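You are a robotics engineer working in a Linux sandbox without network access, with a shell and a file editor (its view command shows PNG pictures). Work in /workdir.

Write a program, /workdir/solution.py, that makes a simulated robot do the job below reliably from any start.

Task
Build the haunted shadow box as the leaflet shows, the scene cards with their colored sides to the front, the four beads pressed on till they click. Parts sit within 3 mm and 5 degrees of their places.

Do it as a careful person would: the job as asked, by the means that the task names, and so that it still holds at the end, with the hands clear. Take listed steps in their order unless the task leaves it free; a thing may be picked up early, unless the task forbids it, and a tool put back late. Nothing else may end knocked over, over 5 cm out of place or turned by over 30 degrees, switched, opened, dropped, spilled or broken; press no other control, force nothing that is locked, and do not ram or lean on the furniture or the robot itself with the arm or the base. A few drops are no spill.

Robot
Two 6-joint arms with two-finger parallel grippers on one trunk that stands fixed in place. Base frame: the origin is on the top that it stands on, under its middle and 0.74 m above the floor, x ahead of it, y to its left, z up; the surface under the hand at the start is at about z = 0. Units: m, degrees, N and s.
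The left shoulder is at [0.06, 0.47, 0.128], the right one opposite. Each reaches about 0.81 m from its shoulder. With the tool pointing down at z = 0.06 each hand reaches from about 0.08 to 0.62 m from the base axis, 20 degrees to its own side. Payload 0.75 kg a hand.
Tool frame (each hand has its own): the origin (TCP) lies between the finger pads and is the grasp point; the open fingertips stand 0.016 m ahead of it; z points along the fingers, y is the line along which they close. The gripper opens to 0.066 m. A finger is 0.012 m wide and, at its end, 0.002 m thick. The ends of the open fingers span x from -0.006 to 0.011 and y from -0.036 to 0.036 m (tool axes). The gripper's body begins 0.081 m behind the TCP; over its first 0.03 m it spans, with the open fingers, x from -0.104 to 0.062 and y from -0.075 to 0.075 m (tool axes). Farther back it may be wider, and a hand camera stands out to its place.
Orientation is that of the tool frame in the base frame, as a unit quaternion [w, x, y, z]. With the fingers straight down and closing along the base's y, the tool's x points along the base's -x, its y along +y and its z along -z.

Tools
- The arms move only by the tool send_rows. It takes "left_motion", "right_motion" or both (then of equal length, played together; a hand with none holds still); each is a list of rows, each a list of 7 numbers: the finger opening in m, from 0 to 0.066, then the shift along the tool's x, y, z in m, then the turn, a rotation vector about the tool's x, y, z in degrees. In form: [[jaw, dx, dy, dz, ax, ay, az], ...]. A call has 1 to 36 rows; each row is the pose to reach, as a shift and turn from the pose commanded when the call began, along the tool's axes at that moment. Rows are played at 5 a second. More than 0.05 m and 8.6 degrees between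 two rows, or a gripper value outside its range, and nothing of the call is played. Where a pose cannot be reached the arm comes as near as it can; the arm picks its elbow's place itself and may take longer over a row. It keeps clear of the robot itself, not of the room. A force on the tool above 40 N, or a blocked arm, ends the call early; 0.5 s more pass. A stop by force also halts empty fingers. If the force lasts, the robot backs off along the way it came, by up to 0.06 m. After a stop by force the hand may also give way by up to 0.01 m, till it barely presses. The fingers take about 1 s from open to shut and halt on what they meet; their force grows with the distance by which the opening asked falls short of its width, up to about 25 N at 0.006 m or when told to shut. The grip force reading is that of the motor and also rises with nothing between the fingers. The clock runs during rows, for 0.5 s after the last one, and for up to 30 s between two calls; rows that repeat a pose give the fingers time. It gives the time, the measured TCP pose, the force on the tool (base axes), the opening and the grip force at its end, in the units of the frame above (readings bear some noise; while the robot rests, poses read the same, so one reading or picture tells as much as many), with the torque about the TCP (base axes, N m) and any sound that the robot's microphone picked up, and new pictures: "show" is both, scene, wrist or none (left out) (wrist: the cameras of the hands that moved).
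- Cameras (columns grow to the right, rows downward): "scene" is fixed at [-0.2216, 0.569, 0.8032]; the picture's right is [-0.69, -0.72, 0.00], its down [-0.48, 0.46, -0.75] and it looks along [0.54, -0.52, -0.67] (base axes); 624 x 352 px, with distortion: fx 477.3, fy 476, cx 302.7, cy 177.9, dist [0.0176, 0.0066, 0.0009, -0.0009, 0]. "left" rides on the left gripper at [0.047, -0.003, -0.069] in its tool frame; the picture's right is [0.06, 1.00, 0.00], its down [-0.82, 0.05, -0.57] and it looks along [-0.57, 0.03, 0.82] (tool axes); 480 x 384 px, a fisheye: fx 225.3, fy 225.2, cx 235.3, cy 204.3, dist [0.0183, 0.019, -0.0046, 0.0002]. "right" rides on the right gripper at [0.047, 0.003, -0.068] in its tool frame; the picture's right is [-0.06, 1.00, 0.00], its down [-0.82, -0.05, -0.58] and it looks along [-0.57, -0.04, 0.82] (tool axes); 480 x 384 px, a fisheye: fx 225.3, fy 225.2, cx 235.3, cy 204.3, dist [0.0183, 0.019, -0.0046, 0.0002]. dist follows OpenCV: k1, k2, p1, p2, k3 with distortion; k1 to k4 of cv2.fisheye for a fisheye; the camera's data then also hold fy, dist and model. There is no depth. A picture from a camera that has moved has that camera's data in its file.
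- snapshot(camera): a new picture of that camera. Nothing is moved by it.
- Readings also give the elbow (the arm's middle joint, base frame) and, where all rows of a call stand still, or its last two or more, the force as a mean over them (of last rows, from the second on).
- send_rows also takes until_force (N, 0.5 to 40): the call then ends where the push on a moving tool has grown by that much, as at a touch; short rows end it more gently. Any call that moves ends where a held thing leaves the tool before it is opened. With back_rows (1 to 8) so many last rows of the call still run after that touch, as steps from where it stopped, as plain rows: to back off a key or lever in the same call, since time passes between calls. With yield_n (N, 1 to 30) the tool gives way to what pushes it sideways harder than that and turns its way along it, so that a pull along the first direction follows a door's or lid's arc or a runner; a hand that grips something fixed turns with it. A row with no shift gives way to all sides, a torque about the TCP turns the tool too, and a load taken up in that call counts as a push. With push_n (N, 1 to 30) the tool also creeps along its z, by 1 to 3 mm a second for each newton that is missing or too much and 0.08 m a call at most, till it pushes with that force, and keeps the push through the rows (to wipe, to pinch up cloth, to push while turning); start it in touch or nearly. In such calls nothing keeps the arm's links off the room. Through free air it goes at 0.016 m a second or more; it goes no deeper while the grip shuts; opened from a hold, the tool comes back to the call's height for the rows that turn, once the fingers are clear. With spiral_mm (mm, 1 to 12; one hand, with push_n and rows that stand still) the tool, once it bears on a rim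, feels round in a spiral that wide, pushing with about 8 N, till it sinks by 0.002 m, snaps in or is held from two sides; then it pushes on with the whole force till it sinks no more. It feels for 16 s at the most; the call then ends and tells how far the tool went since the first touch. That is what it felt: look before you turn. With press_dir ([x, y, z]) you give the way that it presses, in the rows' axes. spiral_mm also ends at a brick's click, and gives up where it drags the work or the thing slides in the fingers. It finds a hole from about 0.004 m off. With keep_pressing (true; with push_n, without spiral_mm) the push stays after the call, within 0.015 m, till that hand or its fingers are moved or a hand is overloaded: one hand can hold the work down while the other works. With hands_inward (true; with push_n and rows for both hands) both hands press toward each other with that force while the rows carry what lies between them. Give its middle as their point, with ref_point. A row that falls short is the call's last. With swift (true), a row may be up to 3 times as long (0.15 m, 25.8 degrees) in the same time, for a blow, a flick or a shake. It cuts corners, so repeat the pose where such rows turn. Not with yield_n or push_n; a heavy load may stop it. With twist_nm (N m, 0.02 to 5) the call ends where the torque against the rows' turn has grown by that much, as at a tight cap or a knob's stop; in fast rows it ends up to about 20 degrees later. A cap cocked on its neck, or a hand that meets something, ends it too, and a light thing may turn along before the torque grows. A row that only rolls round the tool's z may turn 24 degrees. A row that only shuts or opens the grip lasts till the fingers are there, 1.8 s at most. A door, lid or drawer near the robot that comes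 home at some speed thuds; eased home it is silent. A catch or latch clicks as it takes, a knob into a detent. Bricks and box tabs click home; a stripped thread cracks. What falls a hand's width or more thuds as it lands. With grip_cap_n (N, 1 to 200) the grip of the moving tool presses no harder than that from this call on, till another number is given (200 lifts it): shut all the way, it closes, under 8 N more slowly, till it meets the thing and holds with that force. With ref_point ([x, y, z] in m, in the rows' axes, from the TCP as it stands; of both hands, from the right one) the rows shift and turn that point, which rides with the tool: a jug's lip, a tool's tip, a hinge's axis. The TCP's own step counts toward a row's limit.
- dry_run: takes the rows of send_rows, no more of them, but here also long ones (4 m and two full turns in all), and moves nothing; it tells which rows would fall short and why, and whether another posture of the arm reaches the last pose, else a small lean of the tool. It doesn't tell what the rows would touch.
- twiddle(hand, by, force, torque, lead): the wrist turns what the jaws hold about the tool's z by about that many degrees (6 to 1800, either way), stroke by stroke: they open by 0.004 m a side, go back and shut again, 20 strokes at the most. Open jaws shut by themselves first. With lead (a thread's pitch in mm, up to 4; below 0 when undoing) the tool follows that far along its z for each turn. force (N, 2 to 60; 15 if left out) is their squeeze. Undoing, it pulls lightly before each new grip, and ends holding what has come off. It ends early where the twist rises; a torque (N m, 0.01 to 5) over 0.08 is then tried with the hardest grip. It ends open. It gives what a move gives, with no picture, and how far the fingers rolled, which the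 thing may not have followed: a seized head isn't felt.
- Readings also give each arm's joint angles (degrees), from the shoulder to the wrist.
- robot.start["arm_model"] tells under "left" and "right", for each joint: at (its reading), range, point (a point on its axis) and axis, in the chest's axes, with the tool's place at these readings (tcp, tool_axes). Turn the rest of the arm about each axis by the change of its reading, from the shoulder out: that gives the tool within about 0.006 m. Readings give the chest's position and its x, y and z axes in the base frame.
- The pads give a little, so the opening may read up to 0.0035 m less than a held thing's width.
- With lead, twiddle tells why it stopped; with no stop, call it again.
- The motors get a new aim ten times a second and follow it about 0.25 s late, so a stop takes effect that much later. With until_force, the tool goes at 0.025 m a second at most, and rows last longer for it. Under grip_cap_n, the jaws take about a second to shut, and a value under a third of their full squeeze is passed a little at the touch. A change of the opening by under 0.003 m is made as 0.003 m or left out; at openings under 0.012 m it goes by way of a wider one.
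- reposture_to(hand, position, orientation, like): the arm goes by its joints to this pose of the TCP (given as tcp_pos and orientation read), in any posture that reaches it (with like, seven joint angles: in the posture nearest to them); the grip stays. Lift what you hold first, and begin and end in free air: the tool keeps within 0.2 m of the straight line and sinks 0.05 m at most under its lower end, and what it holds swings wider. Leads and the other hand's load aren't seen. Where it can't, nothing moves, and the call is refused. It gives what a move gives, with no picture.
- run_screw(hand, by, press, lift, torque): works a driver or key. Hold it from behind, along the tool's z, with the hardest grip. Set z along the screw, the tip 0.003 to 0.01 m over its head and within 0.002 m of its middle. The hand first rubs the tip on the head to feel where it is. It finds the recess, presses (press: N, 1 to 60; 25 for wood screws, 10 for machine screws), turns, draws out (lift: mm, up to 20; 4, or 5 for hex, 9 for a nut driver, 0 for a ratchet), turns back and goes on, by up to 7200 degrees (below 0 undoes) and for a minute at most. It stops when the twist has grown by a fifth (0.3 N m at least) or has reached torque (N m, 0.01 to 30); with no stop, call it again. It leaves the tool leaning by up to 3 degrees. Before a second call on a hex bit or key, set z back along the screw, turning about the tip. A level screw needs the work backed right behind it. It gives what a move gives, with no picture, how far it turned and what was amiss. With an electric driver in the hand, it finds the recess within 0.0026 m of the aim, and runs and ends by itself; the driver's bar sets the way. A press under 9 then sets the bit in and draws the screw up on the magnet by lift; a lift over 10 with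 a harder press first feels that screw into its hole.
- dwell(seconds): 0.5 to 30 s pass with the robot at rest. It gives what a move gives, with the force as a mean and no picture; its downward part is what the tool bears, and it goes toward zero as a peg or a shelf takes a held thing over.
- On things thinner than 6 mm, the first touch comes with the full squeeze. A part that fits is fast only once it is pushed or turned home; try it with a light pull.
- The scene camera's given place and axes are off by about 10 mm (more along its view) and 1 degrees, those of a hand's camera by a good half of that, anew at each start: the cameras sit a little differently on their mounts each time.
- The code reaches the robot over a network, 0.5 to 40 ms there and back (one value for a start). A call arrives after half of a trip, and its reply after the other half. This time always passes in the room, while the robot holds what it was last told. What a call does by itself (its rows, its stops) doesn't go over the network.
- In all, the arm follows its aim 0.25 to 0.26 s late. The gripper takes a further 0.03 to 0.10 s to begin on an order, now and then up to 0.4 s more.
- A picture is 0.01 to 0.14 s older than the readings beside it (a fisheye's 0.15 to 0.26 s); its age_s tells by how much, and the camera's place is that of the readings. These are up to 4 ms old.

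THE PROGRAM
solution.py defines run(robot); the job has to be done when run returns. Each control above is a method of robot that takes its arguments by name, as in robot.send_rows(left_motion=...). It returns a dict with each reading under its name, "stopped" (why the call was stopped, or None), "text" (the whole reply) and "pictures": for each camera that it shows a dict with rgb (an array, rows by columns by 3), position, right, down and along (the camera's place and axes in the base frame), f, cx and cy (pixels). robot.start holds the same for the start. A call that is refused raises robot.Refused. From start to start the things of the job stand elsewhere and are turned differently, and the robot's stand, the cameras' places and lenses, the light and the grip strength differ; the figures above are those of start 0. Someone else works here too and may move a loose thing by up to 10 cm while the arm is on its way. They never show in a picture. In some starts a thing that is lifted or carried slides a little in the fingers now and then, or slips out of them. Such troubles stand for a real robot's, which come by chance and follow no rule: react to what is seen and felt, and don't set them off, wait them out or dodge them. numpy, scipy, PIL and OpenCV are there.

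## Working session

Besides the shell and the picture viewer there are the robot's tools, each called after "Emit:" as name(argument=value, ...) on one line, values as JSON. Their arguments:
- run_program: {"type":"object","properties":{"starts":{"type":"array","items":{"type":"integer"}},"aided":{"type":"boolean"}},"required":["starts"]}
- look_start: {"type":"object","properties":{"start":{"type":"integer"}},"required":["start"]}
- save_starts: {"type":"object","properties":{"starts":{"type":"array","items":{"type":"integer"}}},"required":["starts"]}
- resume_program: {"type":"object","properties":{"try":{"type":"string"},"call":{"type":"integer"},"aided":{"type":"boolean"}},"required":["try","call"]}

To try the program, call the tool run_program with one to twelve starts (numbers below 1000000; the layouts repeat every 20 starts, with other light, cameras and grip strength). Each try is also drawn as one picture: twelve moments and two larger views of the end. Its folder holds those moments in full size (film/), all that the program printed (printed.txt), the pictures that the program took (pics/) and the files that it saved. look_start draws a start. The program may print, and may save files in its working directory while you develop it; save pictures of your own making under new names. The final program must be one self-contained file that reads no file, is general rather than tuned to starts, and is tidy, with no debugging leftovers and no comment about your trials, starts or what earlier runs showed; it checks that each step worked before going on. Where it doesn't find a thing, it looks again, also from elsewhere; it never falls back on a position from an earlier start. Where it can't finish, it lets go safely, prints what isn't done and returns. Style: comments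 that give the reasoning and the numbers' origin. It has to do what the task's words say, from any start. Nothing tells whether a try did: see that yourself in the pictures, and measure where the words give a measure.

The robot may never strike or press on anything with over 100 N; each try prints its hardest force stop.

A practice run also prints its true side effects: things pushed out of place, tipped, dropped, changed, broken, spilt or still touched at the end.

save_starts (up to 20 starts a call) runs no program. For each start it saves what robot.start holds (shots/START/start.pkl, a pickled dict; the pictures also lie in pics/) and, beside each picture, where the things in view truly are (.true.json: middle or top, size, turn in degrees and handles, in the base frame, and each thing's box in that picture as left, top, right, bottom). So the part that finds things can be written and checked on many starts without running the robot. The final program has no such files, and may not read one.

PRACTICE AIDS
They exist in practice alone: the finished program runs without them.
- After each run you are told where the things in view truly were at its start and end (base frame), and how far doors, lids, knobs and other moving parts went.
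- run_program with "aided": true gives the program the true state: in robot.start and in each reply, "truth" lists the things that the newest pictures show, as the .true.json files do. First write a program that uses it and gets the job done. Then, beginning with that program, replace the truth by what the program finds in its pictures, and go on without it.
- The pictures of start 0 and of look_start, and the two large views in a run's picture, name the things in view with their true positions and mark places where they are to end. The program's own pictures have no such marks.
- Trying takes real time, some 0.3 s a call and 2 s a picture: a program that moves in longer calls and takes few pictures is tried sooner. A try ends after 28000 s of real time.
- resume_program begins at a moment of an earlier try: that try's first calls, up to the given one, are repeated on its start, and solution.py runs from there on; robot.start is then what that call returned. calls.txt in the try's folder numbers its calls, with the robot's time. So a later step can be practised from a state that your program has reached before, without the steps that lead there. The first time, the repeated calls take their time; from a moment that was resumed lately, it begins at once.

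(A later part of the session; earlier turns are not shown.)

View /workdir/v/a.png

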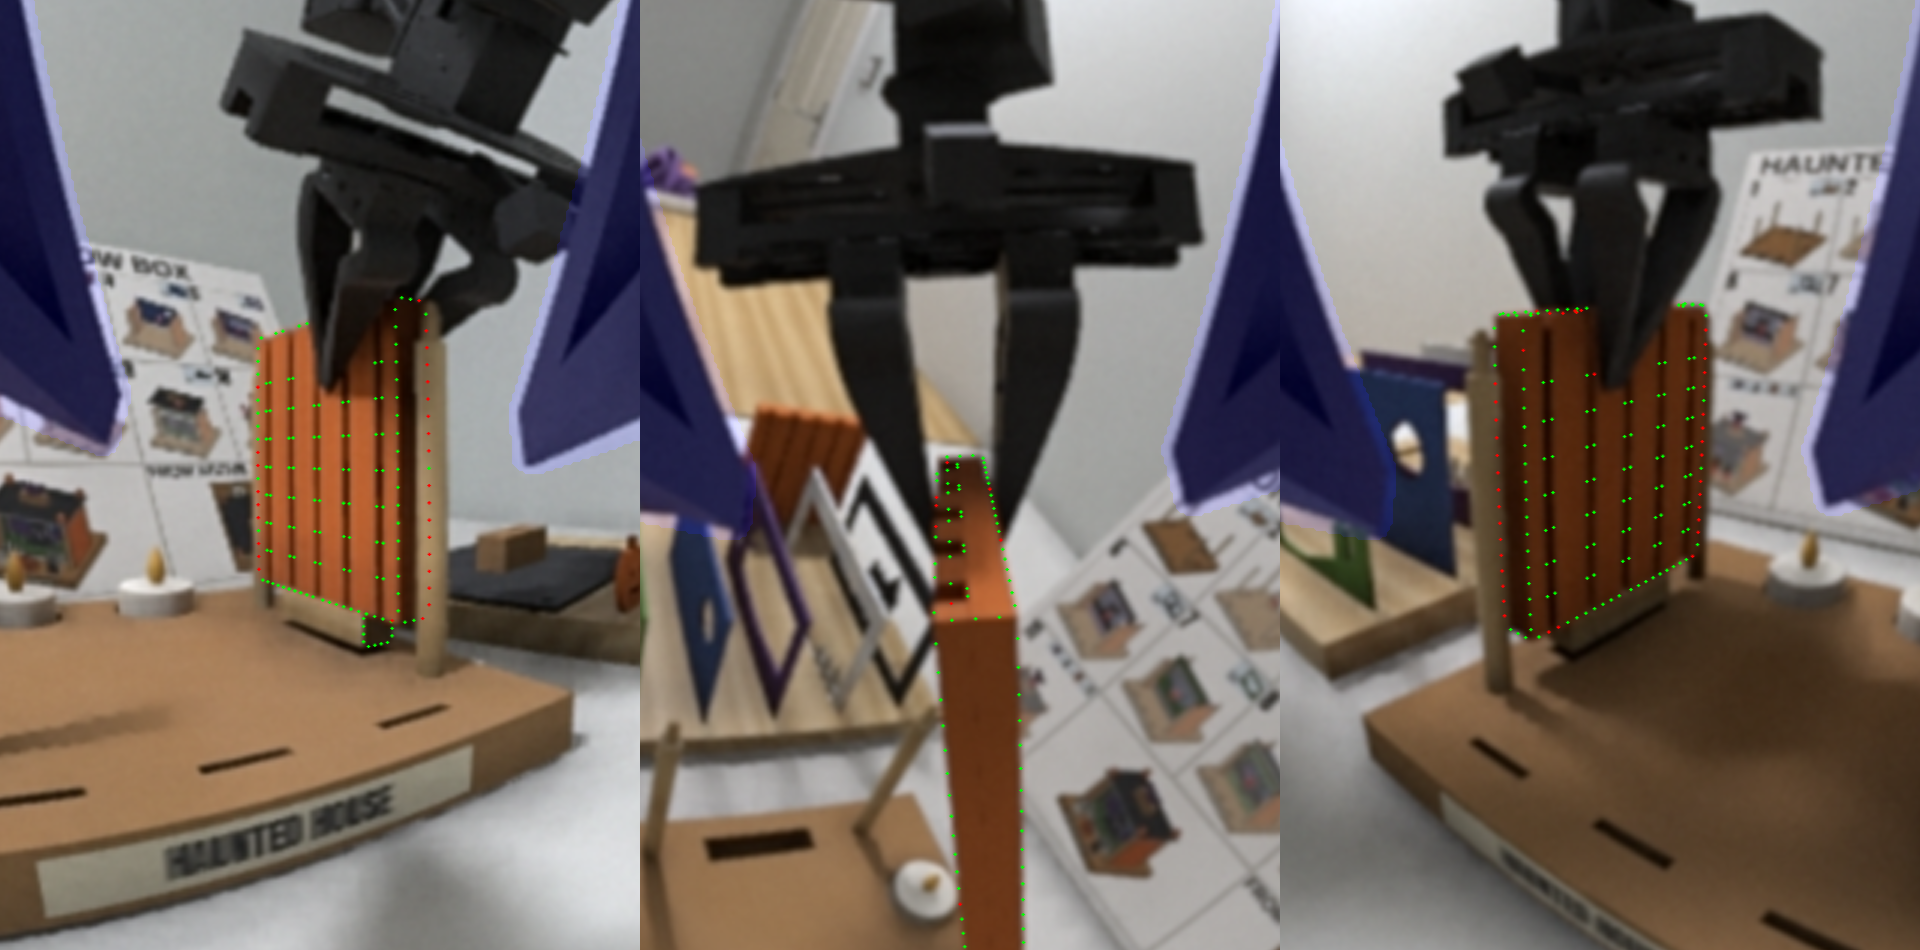

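```bash
cd /workdir; ls; wc -l dev/*.py solution.py
```

```text
dev
pics
runs
shots
solution.py
start0
v
    49 dev/a_geom.py
   134 dev/b_shape.py
   179 dev/c_parts.py
   361 dev/d_vision.py
    68 dev/devv.py
   293 dev/e_arm.py
     4 dev/ed.py
   204 dev/f_world.py
   221 dev/g_plan.py
   194 dev/h_job.py
    65 dev/harness.py
   156 dev/lib.py
    27 dev/t_a.py
     8 dev/t_b.py
    32 dev/t_base.py
    29 dev/t_bias.py
    15 dev/t_c.py
     7 dev/t_fig.py
    19 dev/t_fine.py
    34 dev/t_finger.py
    10 dev/t_hull.py
    10 dev/t_leaf.py
    26 dev/t_leaf2.py
    23 dev/t_plan.py
     8 dev/t_pump.py
    50 dev/t_rack.py
    17 dev/t_sag.py
     7 dev/t_sheet.py
    25 dev/t_ten.py
    37 dev/t_tray.py
    19 dev/t_tray2.py
    43 dev/t_wall.py
     8 dev/t_zoom.py
    30 solution.py
  2412 total
```

```bash
cd /workdir; cat dev/a_geom.py dev/b_shape.py dev/c_parts.py
```

```text
import cv2
import numpy as np
from scipy.spatial.transform import Rotation

# Lengths are in mm and angles in degrees; poses are 4x4 matrices.

X, Y, Z = np.eye(3)


def turn(vector):
    """Rotation matrix of a rotation vector in degrees."""
    return cv2.Rodrigues(np.radians(np.asarray(vector, float)))[0]


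def turn_of(matrix):
    """Rotation vector in degrees of a rotation matrix or a pose."""
    return Rotation.from_matrix(matrix[:3, :3]).as_rotvec(degrees=True)


def pose(place=(0, 0, 0), rotation=np.eye(3)):
    out = np.eye(4)
    out[:3, :3], out[:3, 3] = rotation, place
    return out


def inverse(p):
    return pose(-p[:3, :3].T @ p[:3, 3], p[:3, :3].T)


def apply(p, points):
    return np.asarray(points, float) @ p[:3, :3].T + p[:3, 3]


def twist(six):
    """Pose of a shift and a rotation vector."""
    return pose(six[:3], turn(six[3:]))


def twist_of(p):
    return np.r_[p[:3, 3], turn_of(p)]


def unit(v):
    v = np.asarray(v, float)
    return v / (np.linalg.norm(v, axis=-1, keepdims=True) + 1e-12)


def norm(v):
    return float(np.linalg.norm(v))
from a_geom import *


def box(low, high, far_low=None, far_high=None):
    """The eight corners of a box, or of a frustum whose upper end has other x and y bounds."""
    ends = ((low, high, low[2]), (far_low or low, far_high or high, high[2]))
    return np.array([(x, y, z) for a, b, z in ends for y in (a[1], b[1]) for x in (a[0], b[0])], float)


class Hulls:
    """Convex bodies with eight corners each, for keeping the arms clear of things."""

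    FACES = np.array([(0, 1, 3, 2), (4, 5, 7, 6), (0, 1, 5, 4), (2, 3, 7, 6), (0, 2, 6, 4), (1, 3, 7, 5)])

    def __init__(self, corners, normals=None):
        self.corners, self.normals = np.array(corners, float).reshape(-1, 8, 3), normals
        if normals is None:
            a, b, c, d = np.moveaxis(self.corners[:, self.FACES], 2, 0)
            normals = unit(np.cross(c - a, d - b))
            self.normals = normals * np.sign((normals * (a - self.corners.mean(1, keepdims=True))).sum(2, keepdims=True))
        self.levels = (self.normals @ self.corners.transpose(0, 2, 1)).max(2)

    def moved(self, p):
        return Hulls(apply(p, self.corners), self.normals @ p[:3, :3].T)

    @staticmethod
    def join(sets):
        return Hulls(np.vstack([h.corners for h in sets]), np.vstack([h.normals for h in sets]))

    def beyond(self, other):
        heights = other.corners.transpose(1, 0, 2) @ self.normals.transpose(1, 0, 2).reshape(-1, 3).T
        return (heights.min(0).reshape(len(other.corners), 6, -1) - self.levels.T).max(1)

    def gap(self, other):
        """The least distance to the others, or less: each pair is parted by the best of its faces."""
        return np.maximum(self.beyond(other), other.beyond(self).T).min()


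class Shape:
    """What a picture can show of a rigid thing: points along its edges, marks on its faces for their
    colour, and boxes that stand for it where it hides something else. Its hulls enclose it."""

    def __init__(self, *hulls):
        self.rows, self.mark_rows, self.box_rows, self.hulls = [], [], [], Hulls(hulls)

    def sample(self, at, along, face, other, paint, radius=0, dark=0, width=99):
        """A point on the edge between two faces (given by their normals). With a radius, the point lies
        on the axis of a round body and stands for its outline. dark: a hole lies beyond the edge.
        width: that of the narrower face."""
        self.rows.append(np.r_[at, unit(along), unit(face), unit(other), PAINT_NAMES.index(paint), radius, dark, width])

    def edge(self, a, b, face, other, paint, step=5, **more):
        a, b = np.array(a, float), np.array(b, float)
        n = max(1, int(norm(b - a) / step + 0.37))
        for k in range(n):
            self.sample(a + (b - a) * (k + 0.75) / (n + 0.5), b - a, face, other, paint, **more)

    def block(self, low, high, paint, step=5, foot=True, solid=True):
        low, high = np.array(low, float), np.array(high, float)
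        for i in range(3):
            j, k = (i + 1) % 3, (i + 2) % 3
            for sj in (-1, 1):
                for sk in (-1, 1):
                    a = low.copy()
                    a[j], a[k] = (high if sj > 0 else low)[j], (high if sk > 0 else low)[k]
                    b = a.copy()
                    b[i] = high[i]
                    if foot or b[2] > low[2]:
                        self.edge(a, b, sj * np.eye(3)[j], sk * np.eye(3)[k], paint, step,
                                  width=min((high - low)[[j, k]]))
        if solid:
            self.solid(low, high)

    def slot(self, middle, half_x, half_y, paint, step=4):
        """The rim of a rectangular hole in a top face."""
        m = np.array(middle, float)
        for s in (-1, 1):
            for along, across in ((half_x * X, half_y * Y), (half_y * Y, half_x * X)):
                self.edge(m + s * across - along, m + s * across + along, Z, -s * across, paint, step, dark=1)

    def ring(self, middle, radius, paint, n=20, hole=False, face=Z, dark=0):
        """The rim of an upright cylinder or of a round hole."""
        for a in np.arange(n) * 2 * np.pi / n:
            out = np.array([np.cos(a), np.sin(a), 0])
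            self.sample(middle + radius * out, np.cross(Z, out), face, -out if hole else out, paint, dark=dark)

    def rod(self, foot, length, radius, paint, n, top_radius=None):
        """The two side outlines of an upright cylinder or cone."""
        for t in (np.arange(n) + 0.75) / (n + 0.5):
            r = radius if top_radius is None else radius + t * (top_radius - radius)
            for s in (-1, 1):
                self.sample(foot + t * length * Z, Z, Z, Z, paint, radius=s * r)

    def plate(self, outline, half, paint, step=3, hole=False, closed=True):
        """A flat piece across x, 2 * half thick, with an outline that runs anticlockwise in y and z."""
        outline = np.array(outline, float)
        for a, b in list(zip(outline, np.roll(outline, -1, 0)))[:None if closed else -1]:
            out = np.array([0, b[1] - a[1], a[0] - b[0]]) * (-1 if hole else 1)
            for s in (-1, 1):
                self.edge([s * half, *a], [s * half, *b], s * X, out, paint, step, width=2 * half)

    def mark(self, xs, ys, zs, face, paint):
        for at in np.array(np.meshgrid(xs, ys, zs), float).reshape(3, -1).T:
            self.mark_rows.append(np.r_[at, unit(face), PAINT_NAMES.index(paint)])

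    def solid(self, low, high):
        self.box_rows.append((low, high))

    def done(self):
        rows = np.array(self.rows, float).reshape(-1, 16)
        self.at, self.along, self.face, self.other = (rows[:, i:i + 3] for i in (0, 3, 6, 9))
        self.paint, self.radius, self.dark, self.width = rows[:, 12].astype(int), rows[:, 13], rows[:, 14], rows[:, 15]
        self.marks = np.array(self.mark_rows, float).reshape(-1, 7)
        self.boxes = np.array(self.box_rows, float).reshape(-1, 2, 3)
        return self


# Colours against the white table: log(red/green), log(blue/green), the leeway in these two, and the
# least and most brightness.
PAINTS = {
    "brown": (0.33, -0.42, 0.13, 0.10, 1.10),
    "wood": (0.18, -0.33, 0.12, 0.20, 1.30),
    "orange": (0.70, -0.60, 0.28, 0.08, 1.10),
    "slate": (0.00, 0.08, 0.12, 0.08, 0.50),
    "black": (0.00, 0.03, 0.13, 0.00, 0.42),
    "white": (0.00, 0.00, 0.09, 0.35, 2.00),
    "green": (-0.35, -0.55, 0.25, 0.08, 0.90),
    "blue": (-0.35, 0.42, 0.25, 0.05, 0.80),
    "purple": (0.30, 0.50, 0.25, 0.05, 0.70),
    "flame": (0.30, -0.90, 0.30, 0.25, 1.30),
    "any": (0.00, 0.00, 99.0, 0.00, 9.00),
}
PAINT_NAMES = list(PAINTS)
PAINT_TABLE = np.array(list(PAINTS.values()), np.float32)
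from b_shape import *

# The kit's dimensions, measured in pictures. In each frame x runs to the back, y to the left and z up;
# a part's origin lies in the middle of the face that it rests on.
BOARD, DECK = 19, 22  # heights of the rack and the tray, and of the base's top
POST_TOP, PIN_TOP = 132.5, 146
POSTS = [(x, y) for x in (60, -60) for y in (80, -80)]
TENON = 14  # the length of tenons and tabs, and the depth of slots and sockets
CARD_HEIGHT, WALL_HEIGHT = 108, 110
CARD_COLOURS = ("blue", "purple", "black", "green", "white")  # the leaflet's order, back to front

# Each figure's colour, and the left half of its outline (y, z) from the foot to the crown.
FIGURES = {
    "bat": ("purple", [(14, 0), (15, 8), (22, 12), (27, 10), (28.8, 17.5), (25, 27), (14, 23), (6, 19), (4, 29), (2, 24)]),
    "ghost": ("white", [(16, 0), (13, 19), (17, 21), (19.7, 25), (17.5, 28.7), (12, 25), (10.5, 33.5), (7.5, 38), (3, 40.2)]),
    "pumpkin": ("orange", [(12.5, 0), (16.5, 4), (19, 9), (19.7, 14), (19, 19), (16.5, 24), (13, 27.5), (8, 29), (2.7, 28),
                           (2.7, 35)]),
    "cat": ("black", [(15, 0), (15, 5), (12, 5.5), (12.5, 10), (12, 16), (8.5, 24), (9.6, 30), (8.7, 43), (4, 36.7)]),
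}


def base_shape():
    shape = Shape(box((-105, -100, 0), (105, 100, DECK)), *(box((x - 5, y - 5, 0), (x + 5, y + 5, POST_TOP)) for x, y in POSTS),
                  *(box((x - 3, y - 3, POST_TOP), (x + 3, y + 3, PIN_TOP)) for x, y in POSTS))
    shape.block((-105, -100, 0), (105, 100, DECK), "brown", 8, foot=False)
    for side in (-1, 1):
        shape.slot((0, 80 * side, DECK), 30.35, 7.2, "brown")
        shape.ring(np.array((79, 32 * side, DECK)), 19, "brown", 24, hole=True, dark=1)
    for y in (-52, 0, 52):
        shape.slot((-85, y, DECK), 2.2, 12.35, "brown")
    for x, y in POSTS:
        shape.rod(np.array((x, y, DECK)), POST_TOP - DECK, 5, "wood", 14)
        shape.rod(np.array((x, y, POST_TOP + 1)), 8, 3, "wood", 3)
        shape.solid((x - 4, y - 4, DECK), (x + 4, y + 4, POST_TOP))
        shape.solid((x - 2.5, y - 2.5, POST_TOP), (x + 2.5, y + 2.5, PIN_TOP - 1))
    shape.mark([-95, -60, -30, 0, 30, 55, 95], [-92, -60, -30, 0, 30, 60, 92], [DECK], Z, "brown")
    return shape.done()


def board_shape(half_x, half_y):
    shape = Shape(box((-half_x, -half_y, 0), (half_x, half_y, BOARD)))
    shape.block((-half_x, -half_y, 0), (half_x, half_y, BOARD), "wood", 10, foot=False)
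    shape.mark(np.linspace(-1, 1, 5) * (half_x - 8), np.linspace(-1, 1, 5) * (half_y - 8), [BOARD], Z, "wood")
    return shape.done()


def candle_shape():
    shape = Shape(box((-17, -17, 0), (17, 17, 25)), box((-4, -4, 25), (4, 4, 44)))
    shape.rod(np.zeros(3), 25, 18, "white", 6)
    shape.ring(25 * Z, 18, "white")
    shape.ring(np.zeros(3), 18, "white", face=-Z)
    shape.rod(30 * Z, 6, 4, "flame", 2)
    shape.solid((-12.5, -12.5, 0), (12.5, 12.5, 25))
    shape.solid((-17, -5, 0), (17, 5, 25))
    shape.solid((-5, -17, 0), (5, 17, 25))
    shape.solid((-2.5, -2.5, 25), (2.5, 2.5, 43))
    shape.mark([-10, 10], [-10, 10], [25], Z, "white")
    shape.mark([0], [0], [43.5], Z, "flame")
    return shape.done()


def wall_shape():
    """The grooves face -y. They are 3.6 wide and 6 deep, and flare to 7.6 at the top."""
    top = WALL_HEIGHT
    shape = Shape(box((-50, -7, 0), (50, 7, top)), box((-30, -7, -TENON), (30, 7, 0)))
    shape.edge((-50, 7, top), (50, 7, top), Z, Y, "orange")
    for k in (-1, 1):
        shape.edge((50 * k, -7, top), (50 * k, 7, top), Z, k * X, "orange", 4)
        shape.edge((50 * k, -7, 0), (50 * k, 7, 0), -Z, k * X, "orange", 4)
        shape.edge((-30, 7 * k, -TENON), (30, 7 * k, -TENON), -Z, k * Y, "wood", 3)
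        shape.edge((30 * k, -7, -TENON), (30 * k, 7, -TENON), -Z, k * X, "wood", 3)
        for j in (-1, 1):
            shape.edge((50 * k, 7 * j, 0), (50 * k, 7 * j, top), k * X, j * Y, "orange", 6, width=14)
            shape.edge((50 * k, 7 * j, 0), (0, 7 * j, 0), -Z, j * Y, "orange")
            shape.edge((30 * k, 7 * j, 0), (30 * k, 7 * j, -TENON), k * X, j * Y, "wood", 3, width=14)
    for x in range(-40, 41, 20):
        for k in (-1, 1):
            shape.edge((x + 1.8 * k, -7, 5), (x + 1.8 * k, -7, top - 12), -Y, -k * X, "orange", 14, dark=1)
            shape.edge((x + 3.8 * k, -7, top), (x + 3.8 * k, -1, top), Z, -k * X, "orange", 4, dark=1)
            shape.edge((x + 3.8 * k, -7, top), (x + 10 * k, -7, top), Z, -Y, "orange", 4)
        shape.edge((x - 3.8, -1, top), (x + 3.8, -1, top), Z, -Y, "orange", 4, dark=1)
    shape.solid((-50, -7, 0), (50, 7, top))
    shape.solid((-30, -7, -TENON), (30, 7, 0))
    for k in (-1, 1):
        shape.mark([-30, -10, 10, 30], [7 * k], [20, 55, 90], k * Y, "orange")
    shape.mark([-40, -20, 0, 20, 40], [3], [top], Z, "orange")
    return shape.done()


def card_shape(colour):
    """The coloured side faces -x. All but the blue card are frames, 12 wide at the sides and 16 at the top."""
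    top = CARD_HEIGHT
    shape = Shape(box((-1.5, -78, 0), (1.5, 78, top)))
    shape.block((-1.5, -78, 0), (1.5, 78, top), colour, 6, solid=colour == "blue")
    if colour != "blue":
        shape.plate([(66, 50), (66, 92), (-66, 92), (-66, 50)], 1.5, colour, 7, hole=True, closed=False)
        for low, high in (((-78, 0), (-66, top)), ((66, 0), (78, top)), ((-78, 92), (78, top)), ((-78, 0), (78, 20))):
            shape.solid((-1.5, *low), (1.5, *high))
    shape.mark([-1.5], np.arange(-70, 71, 14), [top - 8], -X, colour)
    shape.mark([-1.5], [-72, 72], [30, 50, 70], -X, colour)
    shape.mark([0], np.arange(-70, 71, 14), [top], Z, colour)
    return shape.done()


def roof_shape():
    shape = Shape(box((-70, -92, 0), (70, 92, 4)), box((-10, -30, 4), (10, 30, 26)))
    shape.block((-70, -92, 0), (70, 92, 4), "slate", 8, foot=False)
    shape.block((-10, -30, 4), (10, 30, 26), "brown", 4)
    shape.slot((0, 0, 26), 2.2, 12.35, "brown")
    for x, y in POSTS:
        shape.ring(np.array([x, y, 4]), 3.9, "slate", 8, hole=True)
    shape.mark([-55, -30, 30, 55], [-70, -45, 0, 45, 70], [4], Z, "slate")
    shape.mark([-6, 6], [-22, 0, 22], [26], Z, "brown")
    return shape.done()


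def bead_shape():
    shape = Shape(box((-7.5, -7.5, 0), (7.5, 7.5, 18)))
    shape.rod(np.zeros(3), 15, 7.8, "orange", 5)
    shape.ring(np.zeros(3), 7.8, "orange", 14, face=-Z)
    shape.ring(15.5 * Z, 7.7, "orange", 14)
    shape.solid((-5.5, -5.5, 0), (5.5, 5.5, 17))
    shape.mark([-3, 3], [-3, 3], [17.5], Z, "orange")
    return shape.done()


def figure_shape(name):
    paint, half = FIGURES[name]
    half = [(12, -TENON), (12, 0)] + half
    (wide, waist), high = max(half), max(z for _, z in half)
    crown = max(y for y, z in half if z > high - 9)
    shape = Shape(box((-2, -12, -TENON), (2, 12, 0)), box((-2, -wide, 0), (2, wide, waist + 4)),
                  box((-2, -wide, waist + 4), (2, wide, high), (-2, -crown), (2, crown)))
    shape.plate(half + [(-y, z) for y, z in half[::-1]], 2, paint)
    shape.solid((-2, -11.5, -TENON), (2, 11.5, 19))
    shape.solid((-2, -7, 19), (2, 7, half[-1][1] - 2))
    for k in (-1, 1):
        shape.mark([2 * k], [-8, 0, 8], [3, 13], k * X, paint)
    return shape.done()


# A finger, with y measured outward from where its tip touches. The corners of its hull:
FINGER = np.array([(8.3, 0, 16.7), (-1.6, 0, 16.7), (8.3, 2, 16.7), (-1.6, 2, 16.7), (-27.7, 7.2, -55), (21.5, 31.1, -50),
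                   (-27.7, 33, -55), (28, 9, -55), (28, 34, -57), (19, 4.5, -35)])


def finger_shape(side):
    """The edges of a finger that its hand's camera sees against the background."""
    mirror = np.array([1, side, 1])
    shape = Shape(mirror * box((-31, 1.5, -55), (26, 33, 16.7), (-2, 0), (8.5, 2)), mirror * box((-33, 1.5, -82), (28, 33, -55)))
    shape.edge((8.25, 0, 16.69), (-1.55, 0, 16.69), -side * Y, Z, "black", 2.2)
    shape.edge((-1.55, 0, 16.69), mirror * (-23.73, 6.13, -44.25), -side * Y, 0.3 * Z - X, "black", 4.2)
    shape.edge(mirror * (8.25, 1.94, 16.69), mirror * (17.53, 22.38, -30), X + 0.3 * Z, side * Y - 0.3 * X, "black", 3.3)
    shape.mark([3], [2 * side], [10, 0, -10], X - side * Y, "black")
    for z in range(16, -55, -12):
        depth = 22 - z
        corners = mirror * np.array([(-1.6 - 0.36 * depth, 0.08 * depth, z - 12), (8.3 + 0.2 * depth, 2 + 0.44 * depth, z)])
        shape.solid(corners.min(0), corners.max(0))
    return shape.done()


def palm_shape():
    """The rail of the fingers, the camera on +x, the bracket on -x and the wrist."""
    shape = Shape(box((-22, -76, -110), (22, 76, -80)), box((22, -10, -98), (62, 10, -74)),
                  box((-112, -24, -146), (-55, 24, -95)), box((-55, -22, -140), (22, 22, -110)), box((-36, -36, -232), (36, 36, -140)))
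    for corners in shape.hulls.corners:
        shape.solid(corners.min(0), corners.max(0))
    return shape.done()


def room_hulls():
    """The table, the robot's mast, which leans back from its foot, and the wall 650 to the right."""
    return Hulls([box((-500, -1000, -500), (1500, 1000, 0)), box((-52, -52, 0), (52, 52, 100)),
                  box((-35, -32, 100), (32, 32, 560), (-180, -32), (-105, 32)), box((-500, -1000, 0), (1500, -644, 1500))])


def leaflet_hulls(foot):
    """The leaflet leans back by 25 degrees and is 400 wide and 270 high; this allows for its turn and shift."""
    return Hulls(box((foot, -290, 0), (foot + 300, 270, 285), (foot + 115, -290), (foot + 300, 270)))
```

```bash
cd /workdir; cat dev/d_vision.py
```

```text
from b_shape import *


class Node:
    """A frame that hangs on a parent frame (or on the world), with the shape that it carries."""

    def __init__(self, name, local, parent=None, shape=None):
        self.name, self.local, self.parent, self.shape = name, local, parent, shape

    def world(self):
        return self.local if self.parent is None else self.parent.world() @ self.local

    def chain(self):
        return [self] + (self.parent.chain() if self.parent else [])

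    def hang(self, parent):
        """Change the parent and stay in place."""
        here = self.world()
        self.parent, self.local = parent, here if parent is None else inverse(parent.world()) @ here


def variances(spread):
    return np.diag(np.maximum(np.ravel(spread), 0.01) ** 2)


def lookup(image, pixels):
    flat = pixels.reshape(-1, pixels.shape[-2], 2).astype(np.float32)
    out = cv2.remap(image, flat[..., 0], flat[..., 1], cv2.INTER_LINEAR, borderMode=cv2.BORDER_REPLICATE)
    return out.reshape(pixels.shape[:-1] + image.shape[2:])


def paint_match(rgb, paint):
    """0 to 1: how well white-balanced colours agree with paints. The 0.05 keeps the grain of dark
    places out of the ratios."""
    log = np.log(np.maximum(rgb, 0) + 0.05)
    red, blue, leeway, least, most = np.moveaxis(PAINT_TABLE[paint], -1, 0)
    light = rgb.mean(-1)
    off = ((log[..., 0] - log[..., 1] - red) ** 2 + (log[..., 2] - log[..., 1] - blue) ** 2 / 2) / leeway ** 2
    return np.exp(-0.5 * (off + (np.maximum(least - light, 0) / 0.06) ** 2 + (np.maximum(light - most, 0) / 0.1) ** 2))


class View:
    """A picture of a hand's fisheye camera, and the node of that camera."""

    def __init__(self, picture, camera):
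        self.camera, self.raw = camera, picture["rgb"]
        self.focal = np.array([picture["f"], picture["fy"]])
        self.centre = np.array([picture["cx"], picture["cy"]])
        self.dist = np.array(picture["dist"], float)
        rgb = cv2.GaussianBlur(self.raw.astype(np.float32), (0, 0), 0.6)
        self.rgb = rgb / self.white(rgb)
        rows, columns = np.indices(rgb.shape[:2])
        # The lens lights a circle 1.19 focal lengths in radius.
        self.open = (np.hypot(columns - self.centre[0], rows - self.centre[1]) < 1.14 * self.focal[0]).astype(np.float32)
        self.open[:3], self.open[-3:], self.open[:, :3], self.open[:, -3:] = 0, 0, 0, 0
        self.own = set()
        self.maps = {}

    @staticmethod
    def white(rgb):
        """The colour of the table, the room's walls and the leaflet: the bright pixels with the most blue."""
        pixels = rgb[::4, ::4].reshape(-1, 3) + 1
        pixels = pixels[pixels[:, 2] >= np.percentile(pixels[:, 2], 88)]
        return np.median(pixels, 0)

    def project(self, points):
        """Pixels of points in the camera's frame."""
        r = np.hypot(points[..., 0], points[..., 1]) + 1e-9
        t = np.arctan2(r, points[..., 2])
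        k, t2 = self.dist.astype(points.dtype), t * t
        scale = t * (1 + t2 * (k[0] + t2 * (k[1] + t2 * (k[2] + t2 * k[3])))) / r
        return points[..., :2] * scale[..., None] * self.focal.astype(points.dtype) + self.centre.astype(points.dtype)

    def pixels(self, world_points):
        return self.project(apply(inverse(self.camera.world()), world_points))

    def cover(self, world_points, margin):
        """Blank out what a convex body close to the lens hides. Lines bend in a fisheye picture, so the
        hull is taken in a flat projection and then bent."""
        points = apply(inverse(self.camera.world()), world_points)
        hull = cv2.convexHull((points[:, :2] / np.maximum(points[:, 2:], 1)).astype(np.float32), returnPoints=False)[:, 0]
        rays = unit(points[hull])
        t = np.linspace(0, 1, 12)[None, :, None]
        outline = self.project((rays[:, None] * (1 - t) + np.roll(rays, -1, 0)[:, None] * t).reshape(-1, 3))
        outline = np.round(outline * 16).astype(np.int32)
        cv2.fillPoly(self.open, [outline], 0, shift=4)
        cv2.polylines(self.open, [outline], True, 0, 2 * margin + 1, shift=4)

    def edge_map(self, blur):
        """Edges as a field of doubled angles: a model edge scores where it runs along them, while
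        clutter averages out."""
        if "edges" not in self.maps:
            log = np.log(self.rgb + 0.08)
            light = log.mean(2, keepdims=True)
            channels = np.concatenate([light, 1.5 * (log - light)], 2)
            gx, gy = (cv2.Sobel(channels, cv2.CV_32F, i, 1 - i) / 8 for i in (1, 0))
            xx, xy, yy = (gx * gx).sum(2), (gx * gy).sum(2), (gy * gy).sum(2)
            self.maps["edges"] = np.dstack([xx - yy, 2 * xy]) * (self.open / (xx + yy + 0.04 ** 2))[..., None]
        if blur not in self.maps:
            self.maps[blur] = cv2.GaussianBlur(self.maps["edges"], (0, 0), blur) * np.sqrt(1 + blur ** 2 / 2).astype(np.float32)
        return self.maps[blur]

    def paint_map(self, paint, blur):
        if ("paint", paint) not in self.maps:
            self.maps["paint", paint] = (paint_match(self.rgb, paint) * self.open + 0.3 * (1 - self.open)).astype(np.float32)
        if (paint, blur) not in self.maps:
            self.maps[paint, blur] = cv2.GaussianBlur(self.maps["paint", paint], (0, 0), blur)
        return self.maps[paint, blur]


def hidden(points, eye, nodes, own=None):
    """Which world points lie behind the boxes of these nodes. The boxes of the points' own node are
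    shrunk so that its surface stays in view, the others are grown to keep off their outlines."""
    out = np.zeros(len(points), bool)
    for node in nodes:
        if not len(node.shape.boxes):
            continue
        back = inverse(node.world())
        start, ends = apply(back, eye), apply(back, points)
        grow = -0.3 if node is own else 0.6
        low, high = node.shape.boxes[:, 0] - grow, node.shape.boxes[:, 1] + grow
        rate = 1 / (ends - start + 1e-9)
        a, b = (low.min(0) - start) * rate, (high.max(0) - start) * rate
        near = np.flatnonzero(np.minimum(a, b).max(1) < np.minimum(np.maximum(a, b).min(1), 1))
        if len(near):
            a, b = (low - start) * rate[near, None], (high - start) * rate[near, None]
            enter, leave = np.minimum(a, b).max(2), np.maximum(a, b).min(2)
            out[near] |= ((enter < leave) & (enter < 1) & (leave > 0)).any(1)
    return out


class Outline:
    """The edge points of a node that a view should show."""

    def __init__(self, view, node, scene, masked=True):
        self.view, self.node = view, node
        shape, world = node.shape, node.world()
        eye = view.camera.world()[:3, 3]
        self.index = np.arange(len(shape.at))
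        at = self.local_points()
        sight = apply(inverse(world), eye) - at
        distance = np.linalg.norm(sight, axis=1)
        sight = sight / distance[:, None]
        face, other = (sight * shape.face).sum(1), (sight * shape.other).sum(1)
        is_round = shape.radius != 0
        # An edge between two faces that are both in view is faint; it counts only where the narrower
        # face is 4 pixels wide, so that it isn't mixed up with the outline beside it.
        crease = (np.minimum(face, other) > 0) & ~is_round
        wide = np.minimum(face, other) * shape.width * view.focal[0] / distance > 4
        keep = is_round | ((np.maximum(face, other) > 0.03) & (~crease | wide | (shape.width > 90)))
        keep &= np.abs((sight * shape.along).sum(1)) < 0.96
        # The way from the edge into the face that is turned more to the camera.
        first = ((face > other) | (shape.dark > 0))[:, None]
        front, rear = np.where(first, shape.face, shape.other), np.where(first, shape.other, shape.face)
        inward = np.where(is_round[:, None], shape.at - at, front * (front * rear).sum(1)[:, None] - rear)
        self.index, self.inward, self.crease = np.flatnonzero(keep), unit(inward[keep]), crease[keep]
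        points, pixels, _ = self.place()
        seen = np.ones(len(points), bool)
        if len(points):
            seen = ~hidden(points, eye, [n for n in scene if n not in view.own], node)
            if masked:
                seen &= lookup(view.open, pixels[None])[0] > 0.99
        self.keep(seen)

    def keep(self, which):
        self.index, self.inward, self.crease = self.index[which], self.inward[which], self.crease[which]

    def local_points(self):
        shape, i = self.node.shape, self.index
        at, radius = shape.at[i], shape.radius[i, None]
        sight = apply(inverse(self.node.world()), self.view.camera.world()[:3, 3]) - at
        sight[:, 2] = 0
        lean = np.minimum(np.abs(radius) / (np.linalg.norm(sight, axis=1, keepdims=True) + 1e-9), 1)
        sight = unit(sight)
        return at + radius * np.sqrt(1 - lean ** 2) * np.cross(Z, sight) + np.abs(radius) * lean * sight

    def place(self):
        """World points, their pixels, and the edges' outward normals in the picture."""
        local, world = self.local_points(), self.node.world()
        to_camera = inverse(self.view.camera.world()) @ world
        pixels, along, inward = self.view.project(apply(to_camera, np.array(
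            [local, local + 0.1 * self.node.shape.along[self.index], local + 0.1 * self.inward])))
        normal = unit((along - pixels)[:, ::-1] * [1, -1])
        normal *= np.where(((inward - pixels) * normal).sum(1) > 0, -1, 1)[:, None]
        return apply(world, local), pixels, normal

    def measure(self, reach):
        """Seek each edge in the picture, up to reach pixels along its normal."""
        shape, view = self.node.shape, self.view
        _, pixels, normal = self.place()
        n = int(2 * reach)
        steps = np.arange(-n - 5, n + 6) * 0.5
        line = pixels[:, None] + normal[:, None] * steps[:, None]
        side = 1.3 * (normal[:, ::-1] * [1, -1])[:, None]
        colour = (lookup(view.rgb, line) + lookup(view.rgb, line + side) + lookup(view.rgb, line - side)) / 3
        step = colour[:, 6:-2] - colour[:, 2:-6]
        slope = np.linalg.norm(colour[:, 5:-3] - colour[:, 3:-5], axis=2)
        # A change of hue counts for more than one of brightness, which may be a shadow.
        ratio = step / (colour[:, 4:-4] + 0.1)
        light = ratio.mean(2)
        contrast = np.sqrt(light ** 2 + 3 * ((ratio - light[..., None]) ** 2).sum(2))
        merit = contrast / (contrast + 0.15) * (contrast > 0.05)
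        merit *= 0.1 + 0.9 * paint_match(colour[:, :-8], shape.paint[self.index, None]) ** 0.5
        merit *= (shape.dark[self.index, None] == 0) | (light < 0)
        before, peak, after = slope[:, :-2], slope[:, 1:-1], slope[:, 2:]
        steps = steps[5:-5]
        merit = merit[:, 1:-1] * ((peak >= before) & (peak > after))
        best = np.argmax(merit * np.exp(-0.5 * (steps / (0.6 * reach)) ** 2), 1)
        i = np.arange(len(best))
        before, peak, after = before[i, best], peak[i, best], after[i, best]
        offset = steps[best] + 0.25 * np.clip((after - before) / (2 * peak - before - after + 1e-9), -1, 1)
        self.found, self.normal = pixels + normal * offset[:, None], normal
        self.merit = merit[i, best]

    def residual(self):
        """World points, how far (pixels) the found edges lie from them, and how that changes with them."""
        points = apply(self.node.world(), self.local_points())
        back = inverse(self.view.camera.world())
        moved = self.view.project(apply(back, points + 0.01 * np.vstack([[0, 0, 0], np.eye(3)])[:, None]))
        self.miss = ((self.found - moved[0]) * self.normal).sum(1)
        return points, self.miss, (((moved[1:] - moved[0]) * self.normal).sum(2) / 0.01).T

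    def good(self):
        return (np.abs(self.miss) < 0.9) & (self.merit > 0.12)


class Fit:
    """Moves the free nodes until the edges of the targets lie on those in the views.

    covariance tells how far the free nodes may lie from where they are when the fit is made: six rows a
    node, shift and turn in its own axes. scene holds all that can hide something."""

    def __init__(self, views, targets, free, covariance, scene, masked=True):
        self.views, self.targets, self.free, self.scene, self.masked = views, targets, free, scene, masked
        self.stiffness, self.covariance = np.linalg.inv(covariance), covariance
        self.prior, self.outlines = self.state(), []

    def state(self):
        return [node.local.copy() for node in self.free]

    def restore(self, state):
        for node, local in zip(self.free, state):
            node.local = local.copy()

    def drift(self):
        return np.concatenate([twist_of(inverse(p) @ node.local) for node, p in zip(self.free, self.prior)])

    def look(self):
        outlines = [Outline(view, node, self.scene, self.masked) for view in self.views for node in self.targets]
        self.outlines = [o for o in outlines if len(o.index)]

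    def rows(self, outline):
        points, miss, gradient = outline.residual()
        jacobian = np.zeros((len(miss), 6 * len(self.free)))
        for k, node in enumerate(self.free):
            sign = (node in outline.node.chain()) - (node in outline.view.camera.chain())
            if sign:
                world = node.world()
                jacobian[:, 6 * k:6 * k + 3] = sign * gradient @ world[:3, :3]
                jacobian[:, 6 * k + 3:6 * k + 6] = sign * np.radians(np.cross(points - world[:3, 3], gradient) @ world[:3, :3])
        return jacobian, miss

    def run(self, reaches=(5, 3, 2, 1.5)):
        for k, reach in enumerate(reaches):
            if k in (0, len(reaches) - 2):
                self.look()
            for outline in self.outlines:
                outline.measure(reach)
            for scale in (0.4 * reach, 0.25 * reach):
                matrix, pull = self.stiffness.copy(), -self.stiffness @ self.drift()
                for outline in self.outlines:
                    jacobian, miss = self.rows(outline)
                    # Neighbouring points share their errors, so each counts as good to 0.7 pixels only.
                    weight = outline.merit / (1 + (miss / scale) ** 2) / 0.7 ** 2
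                    matrix += jacobian.T @ (jacobian * weight[:, None])
                    pull += jacobian.T @ (miss * weight)
                self.covariance = np.linalg.inv(matrix)
                for node, step in zip(self.free, (self.covariance @ pull).reshape(-1, 6)):
                    node.local = node.local @ twist(step)
        for outline in self.outlines:
            outline.residual()
        return self

    def support(self, *nodes):
        """The share of the edge points in view that lie on an edge in the pictures, and their number."""
        good = [o.good() for o in self.outlines if not nodes or o.node in nodes]
        good = np.concatenate(good) if good else np.zeros(0)
        return good.sum() / max(len(good), 1), int(good.sum())

    def doubt(self, node):
        k = 6 * self.free.index(node)
        return np.sqrt(np.diag(self.covariance)[k:k + 6])


def candidates(views, targets, mover, doubt, scene, count=1500, keep=3):
    """Poses of the mover, which may be off with the covariance doubt, at which the targets' edges and colours agree best
    with the views: a random search that narrows round the best few."""
    random = np.random.default_rng(0)
    root, frame, sets = np.linalg.cholesky(doubt), mover.world(), []
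    whiten = np.linalg.inv(root).T
    for view in views:
        eye = view.camera.world()
        edges, marks = [], []
        for node in targets:
            outline = Outline(view, node, scene, masked=False)
            points, _, normal = outline.place()
            edges.append(np.c_[points, normal[:, 0] ** 2 - normal[:, 1] ** 2, 2 * normal[:, 0] * normal[:, 1]][~outline.crease | (node.shape.dark[outline.index] > 0)])
            world, own = node.world(), node.shape.marks
            at = apply(world, own[:, :3])
            seen = ((eye[:3, 3] - at) * (own[:, 3:6] @ world[:3, :3].T)).sum(1) > 0
            seen &= ~hidden(at, eye[:3, 3], [n for n in scene if n not in view.own], node)
            marks.append(np.c_[at, own[:, 6]][seen])
        edges, marks = random.permutation(np.vstack(edges))[:140], random.permutation(np.vstack(marks))[:60]
        sign = (mover in targets[0].chain()) - (mover in view.camera.chain())
        if sign and len(edges):
            points = apply(inverse(frame), np.vstack([edges[:, :3], marks[:, :3]])).astype(np.float32)
            sets.append((view, sign, inverse(eye) @ frame, points, edges[:, 3:].astype(np.float32), marks[:, 3].astype(int)))
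    if not sets:
        return [mover.local.copy()]

    def score(trials, blur):
        rotations = Rotation.from_rotvec(trials[:, 3:], degrees=True).as_matrix()
        total = -0.01 * ((trials @ whiten) ** 2).sum(1)
        for view, sign, to_camera, points, angles, paints in sets:
            r, t = rotations, trials[:, :3]
            if sign < 0:
                r = r.transpose(0, 2, 1)
                t = -np.einsum("nij,nj->ni", r, t)
            r, t = (to_camera[:3, :3] @ r).astype(np.float32), apply(to_camera, t).astype(np.float32)
            pixels = view.project(points @ r.transpose(0, 2, 1) + t[:, None])
            total += (lookup(view.edge_map(blur), pixels[:, :len(angles)]) * angles).sum(2).mean(1) / len(sets)
            for paint in set(paints):
                total += lookup(view.paint_map(paint, blur), pixels[:, len(angles):][:, paints == paint]).sum(1) * 0.7 / len(paints) / len(sets)
        return total

    def image_gap(a, b):
        view, sign, to_camera, points = sets[0][:4]
        at = [view.project(apply(to_camera @ (twist(x) if sign > 0 else inverse(twist(x))), points[::5])) for x in (a, b)]
        return np.median(np.linalg.norm(at[0] - at[1], axis=1))

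    # The search starts as blurred as its trials lie apart in the picture.
    extent = np.sqrt(sum(image_gap(np.zeros(6), step) ** 2 for step in root.T))
    blurs = [b for b in (8.0, 5.0, 3.0) if b < 0.25 * extent] + [2.0, 1.2]
    trials = random.normal(size=(count, 6)) @ root.T
    trials[0] = 0
    seeds = []
    for trial in trials[np.argsort(-score(trials, blurs[0]))[:count // 10]]:
        if len(seeds) < keep and all(image_gap(trial, seed) > 1.5 * blurs[0] for seed in seeds):
            seeds.append(trial)
    results = []
    for mean in seeds:
        covariance = doubt * min(0.6, 2.5 * blurs[0] / extent) ** 2
        for blur in np.repeat(blurs, 2):
            trials = mean + random.normal(size=(130, 6)) @ np.linalg.cholesky(covariance + 1e-9 * np.eye(6)).T
            trials[0] = mean
            scores = score(trials, blur)
            elite = trials[np.argsort(-scores)[:14]]
            covariance = 0.35 * covariance + 0.75 * (elite - mean).T @ (elite - mean) / len(elite)
            mean = elite[:7].mean(0)
        results.append((-scores.max(), mover.local @ twist(mean)))
    return [local for _, local in sorted(results, key=lambda r: r[0])]
```

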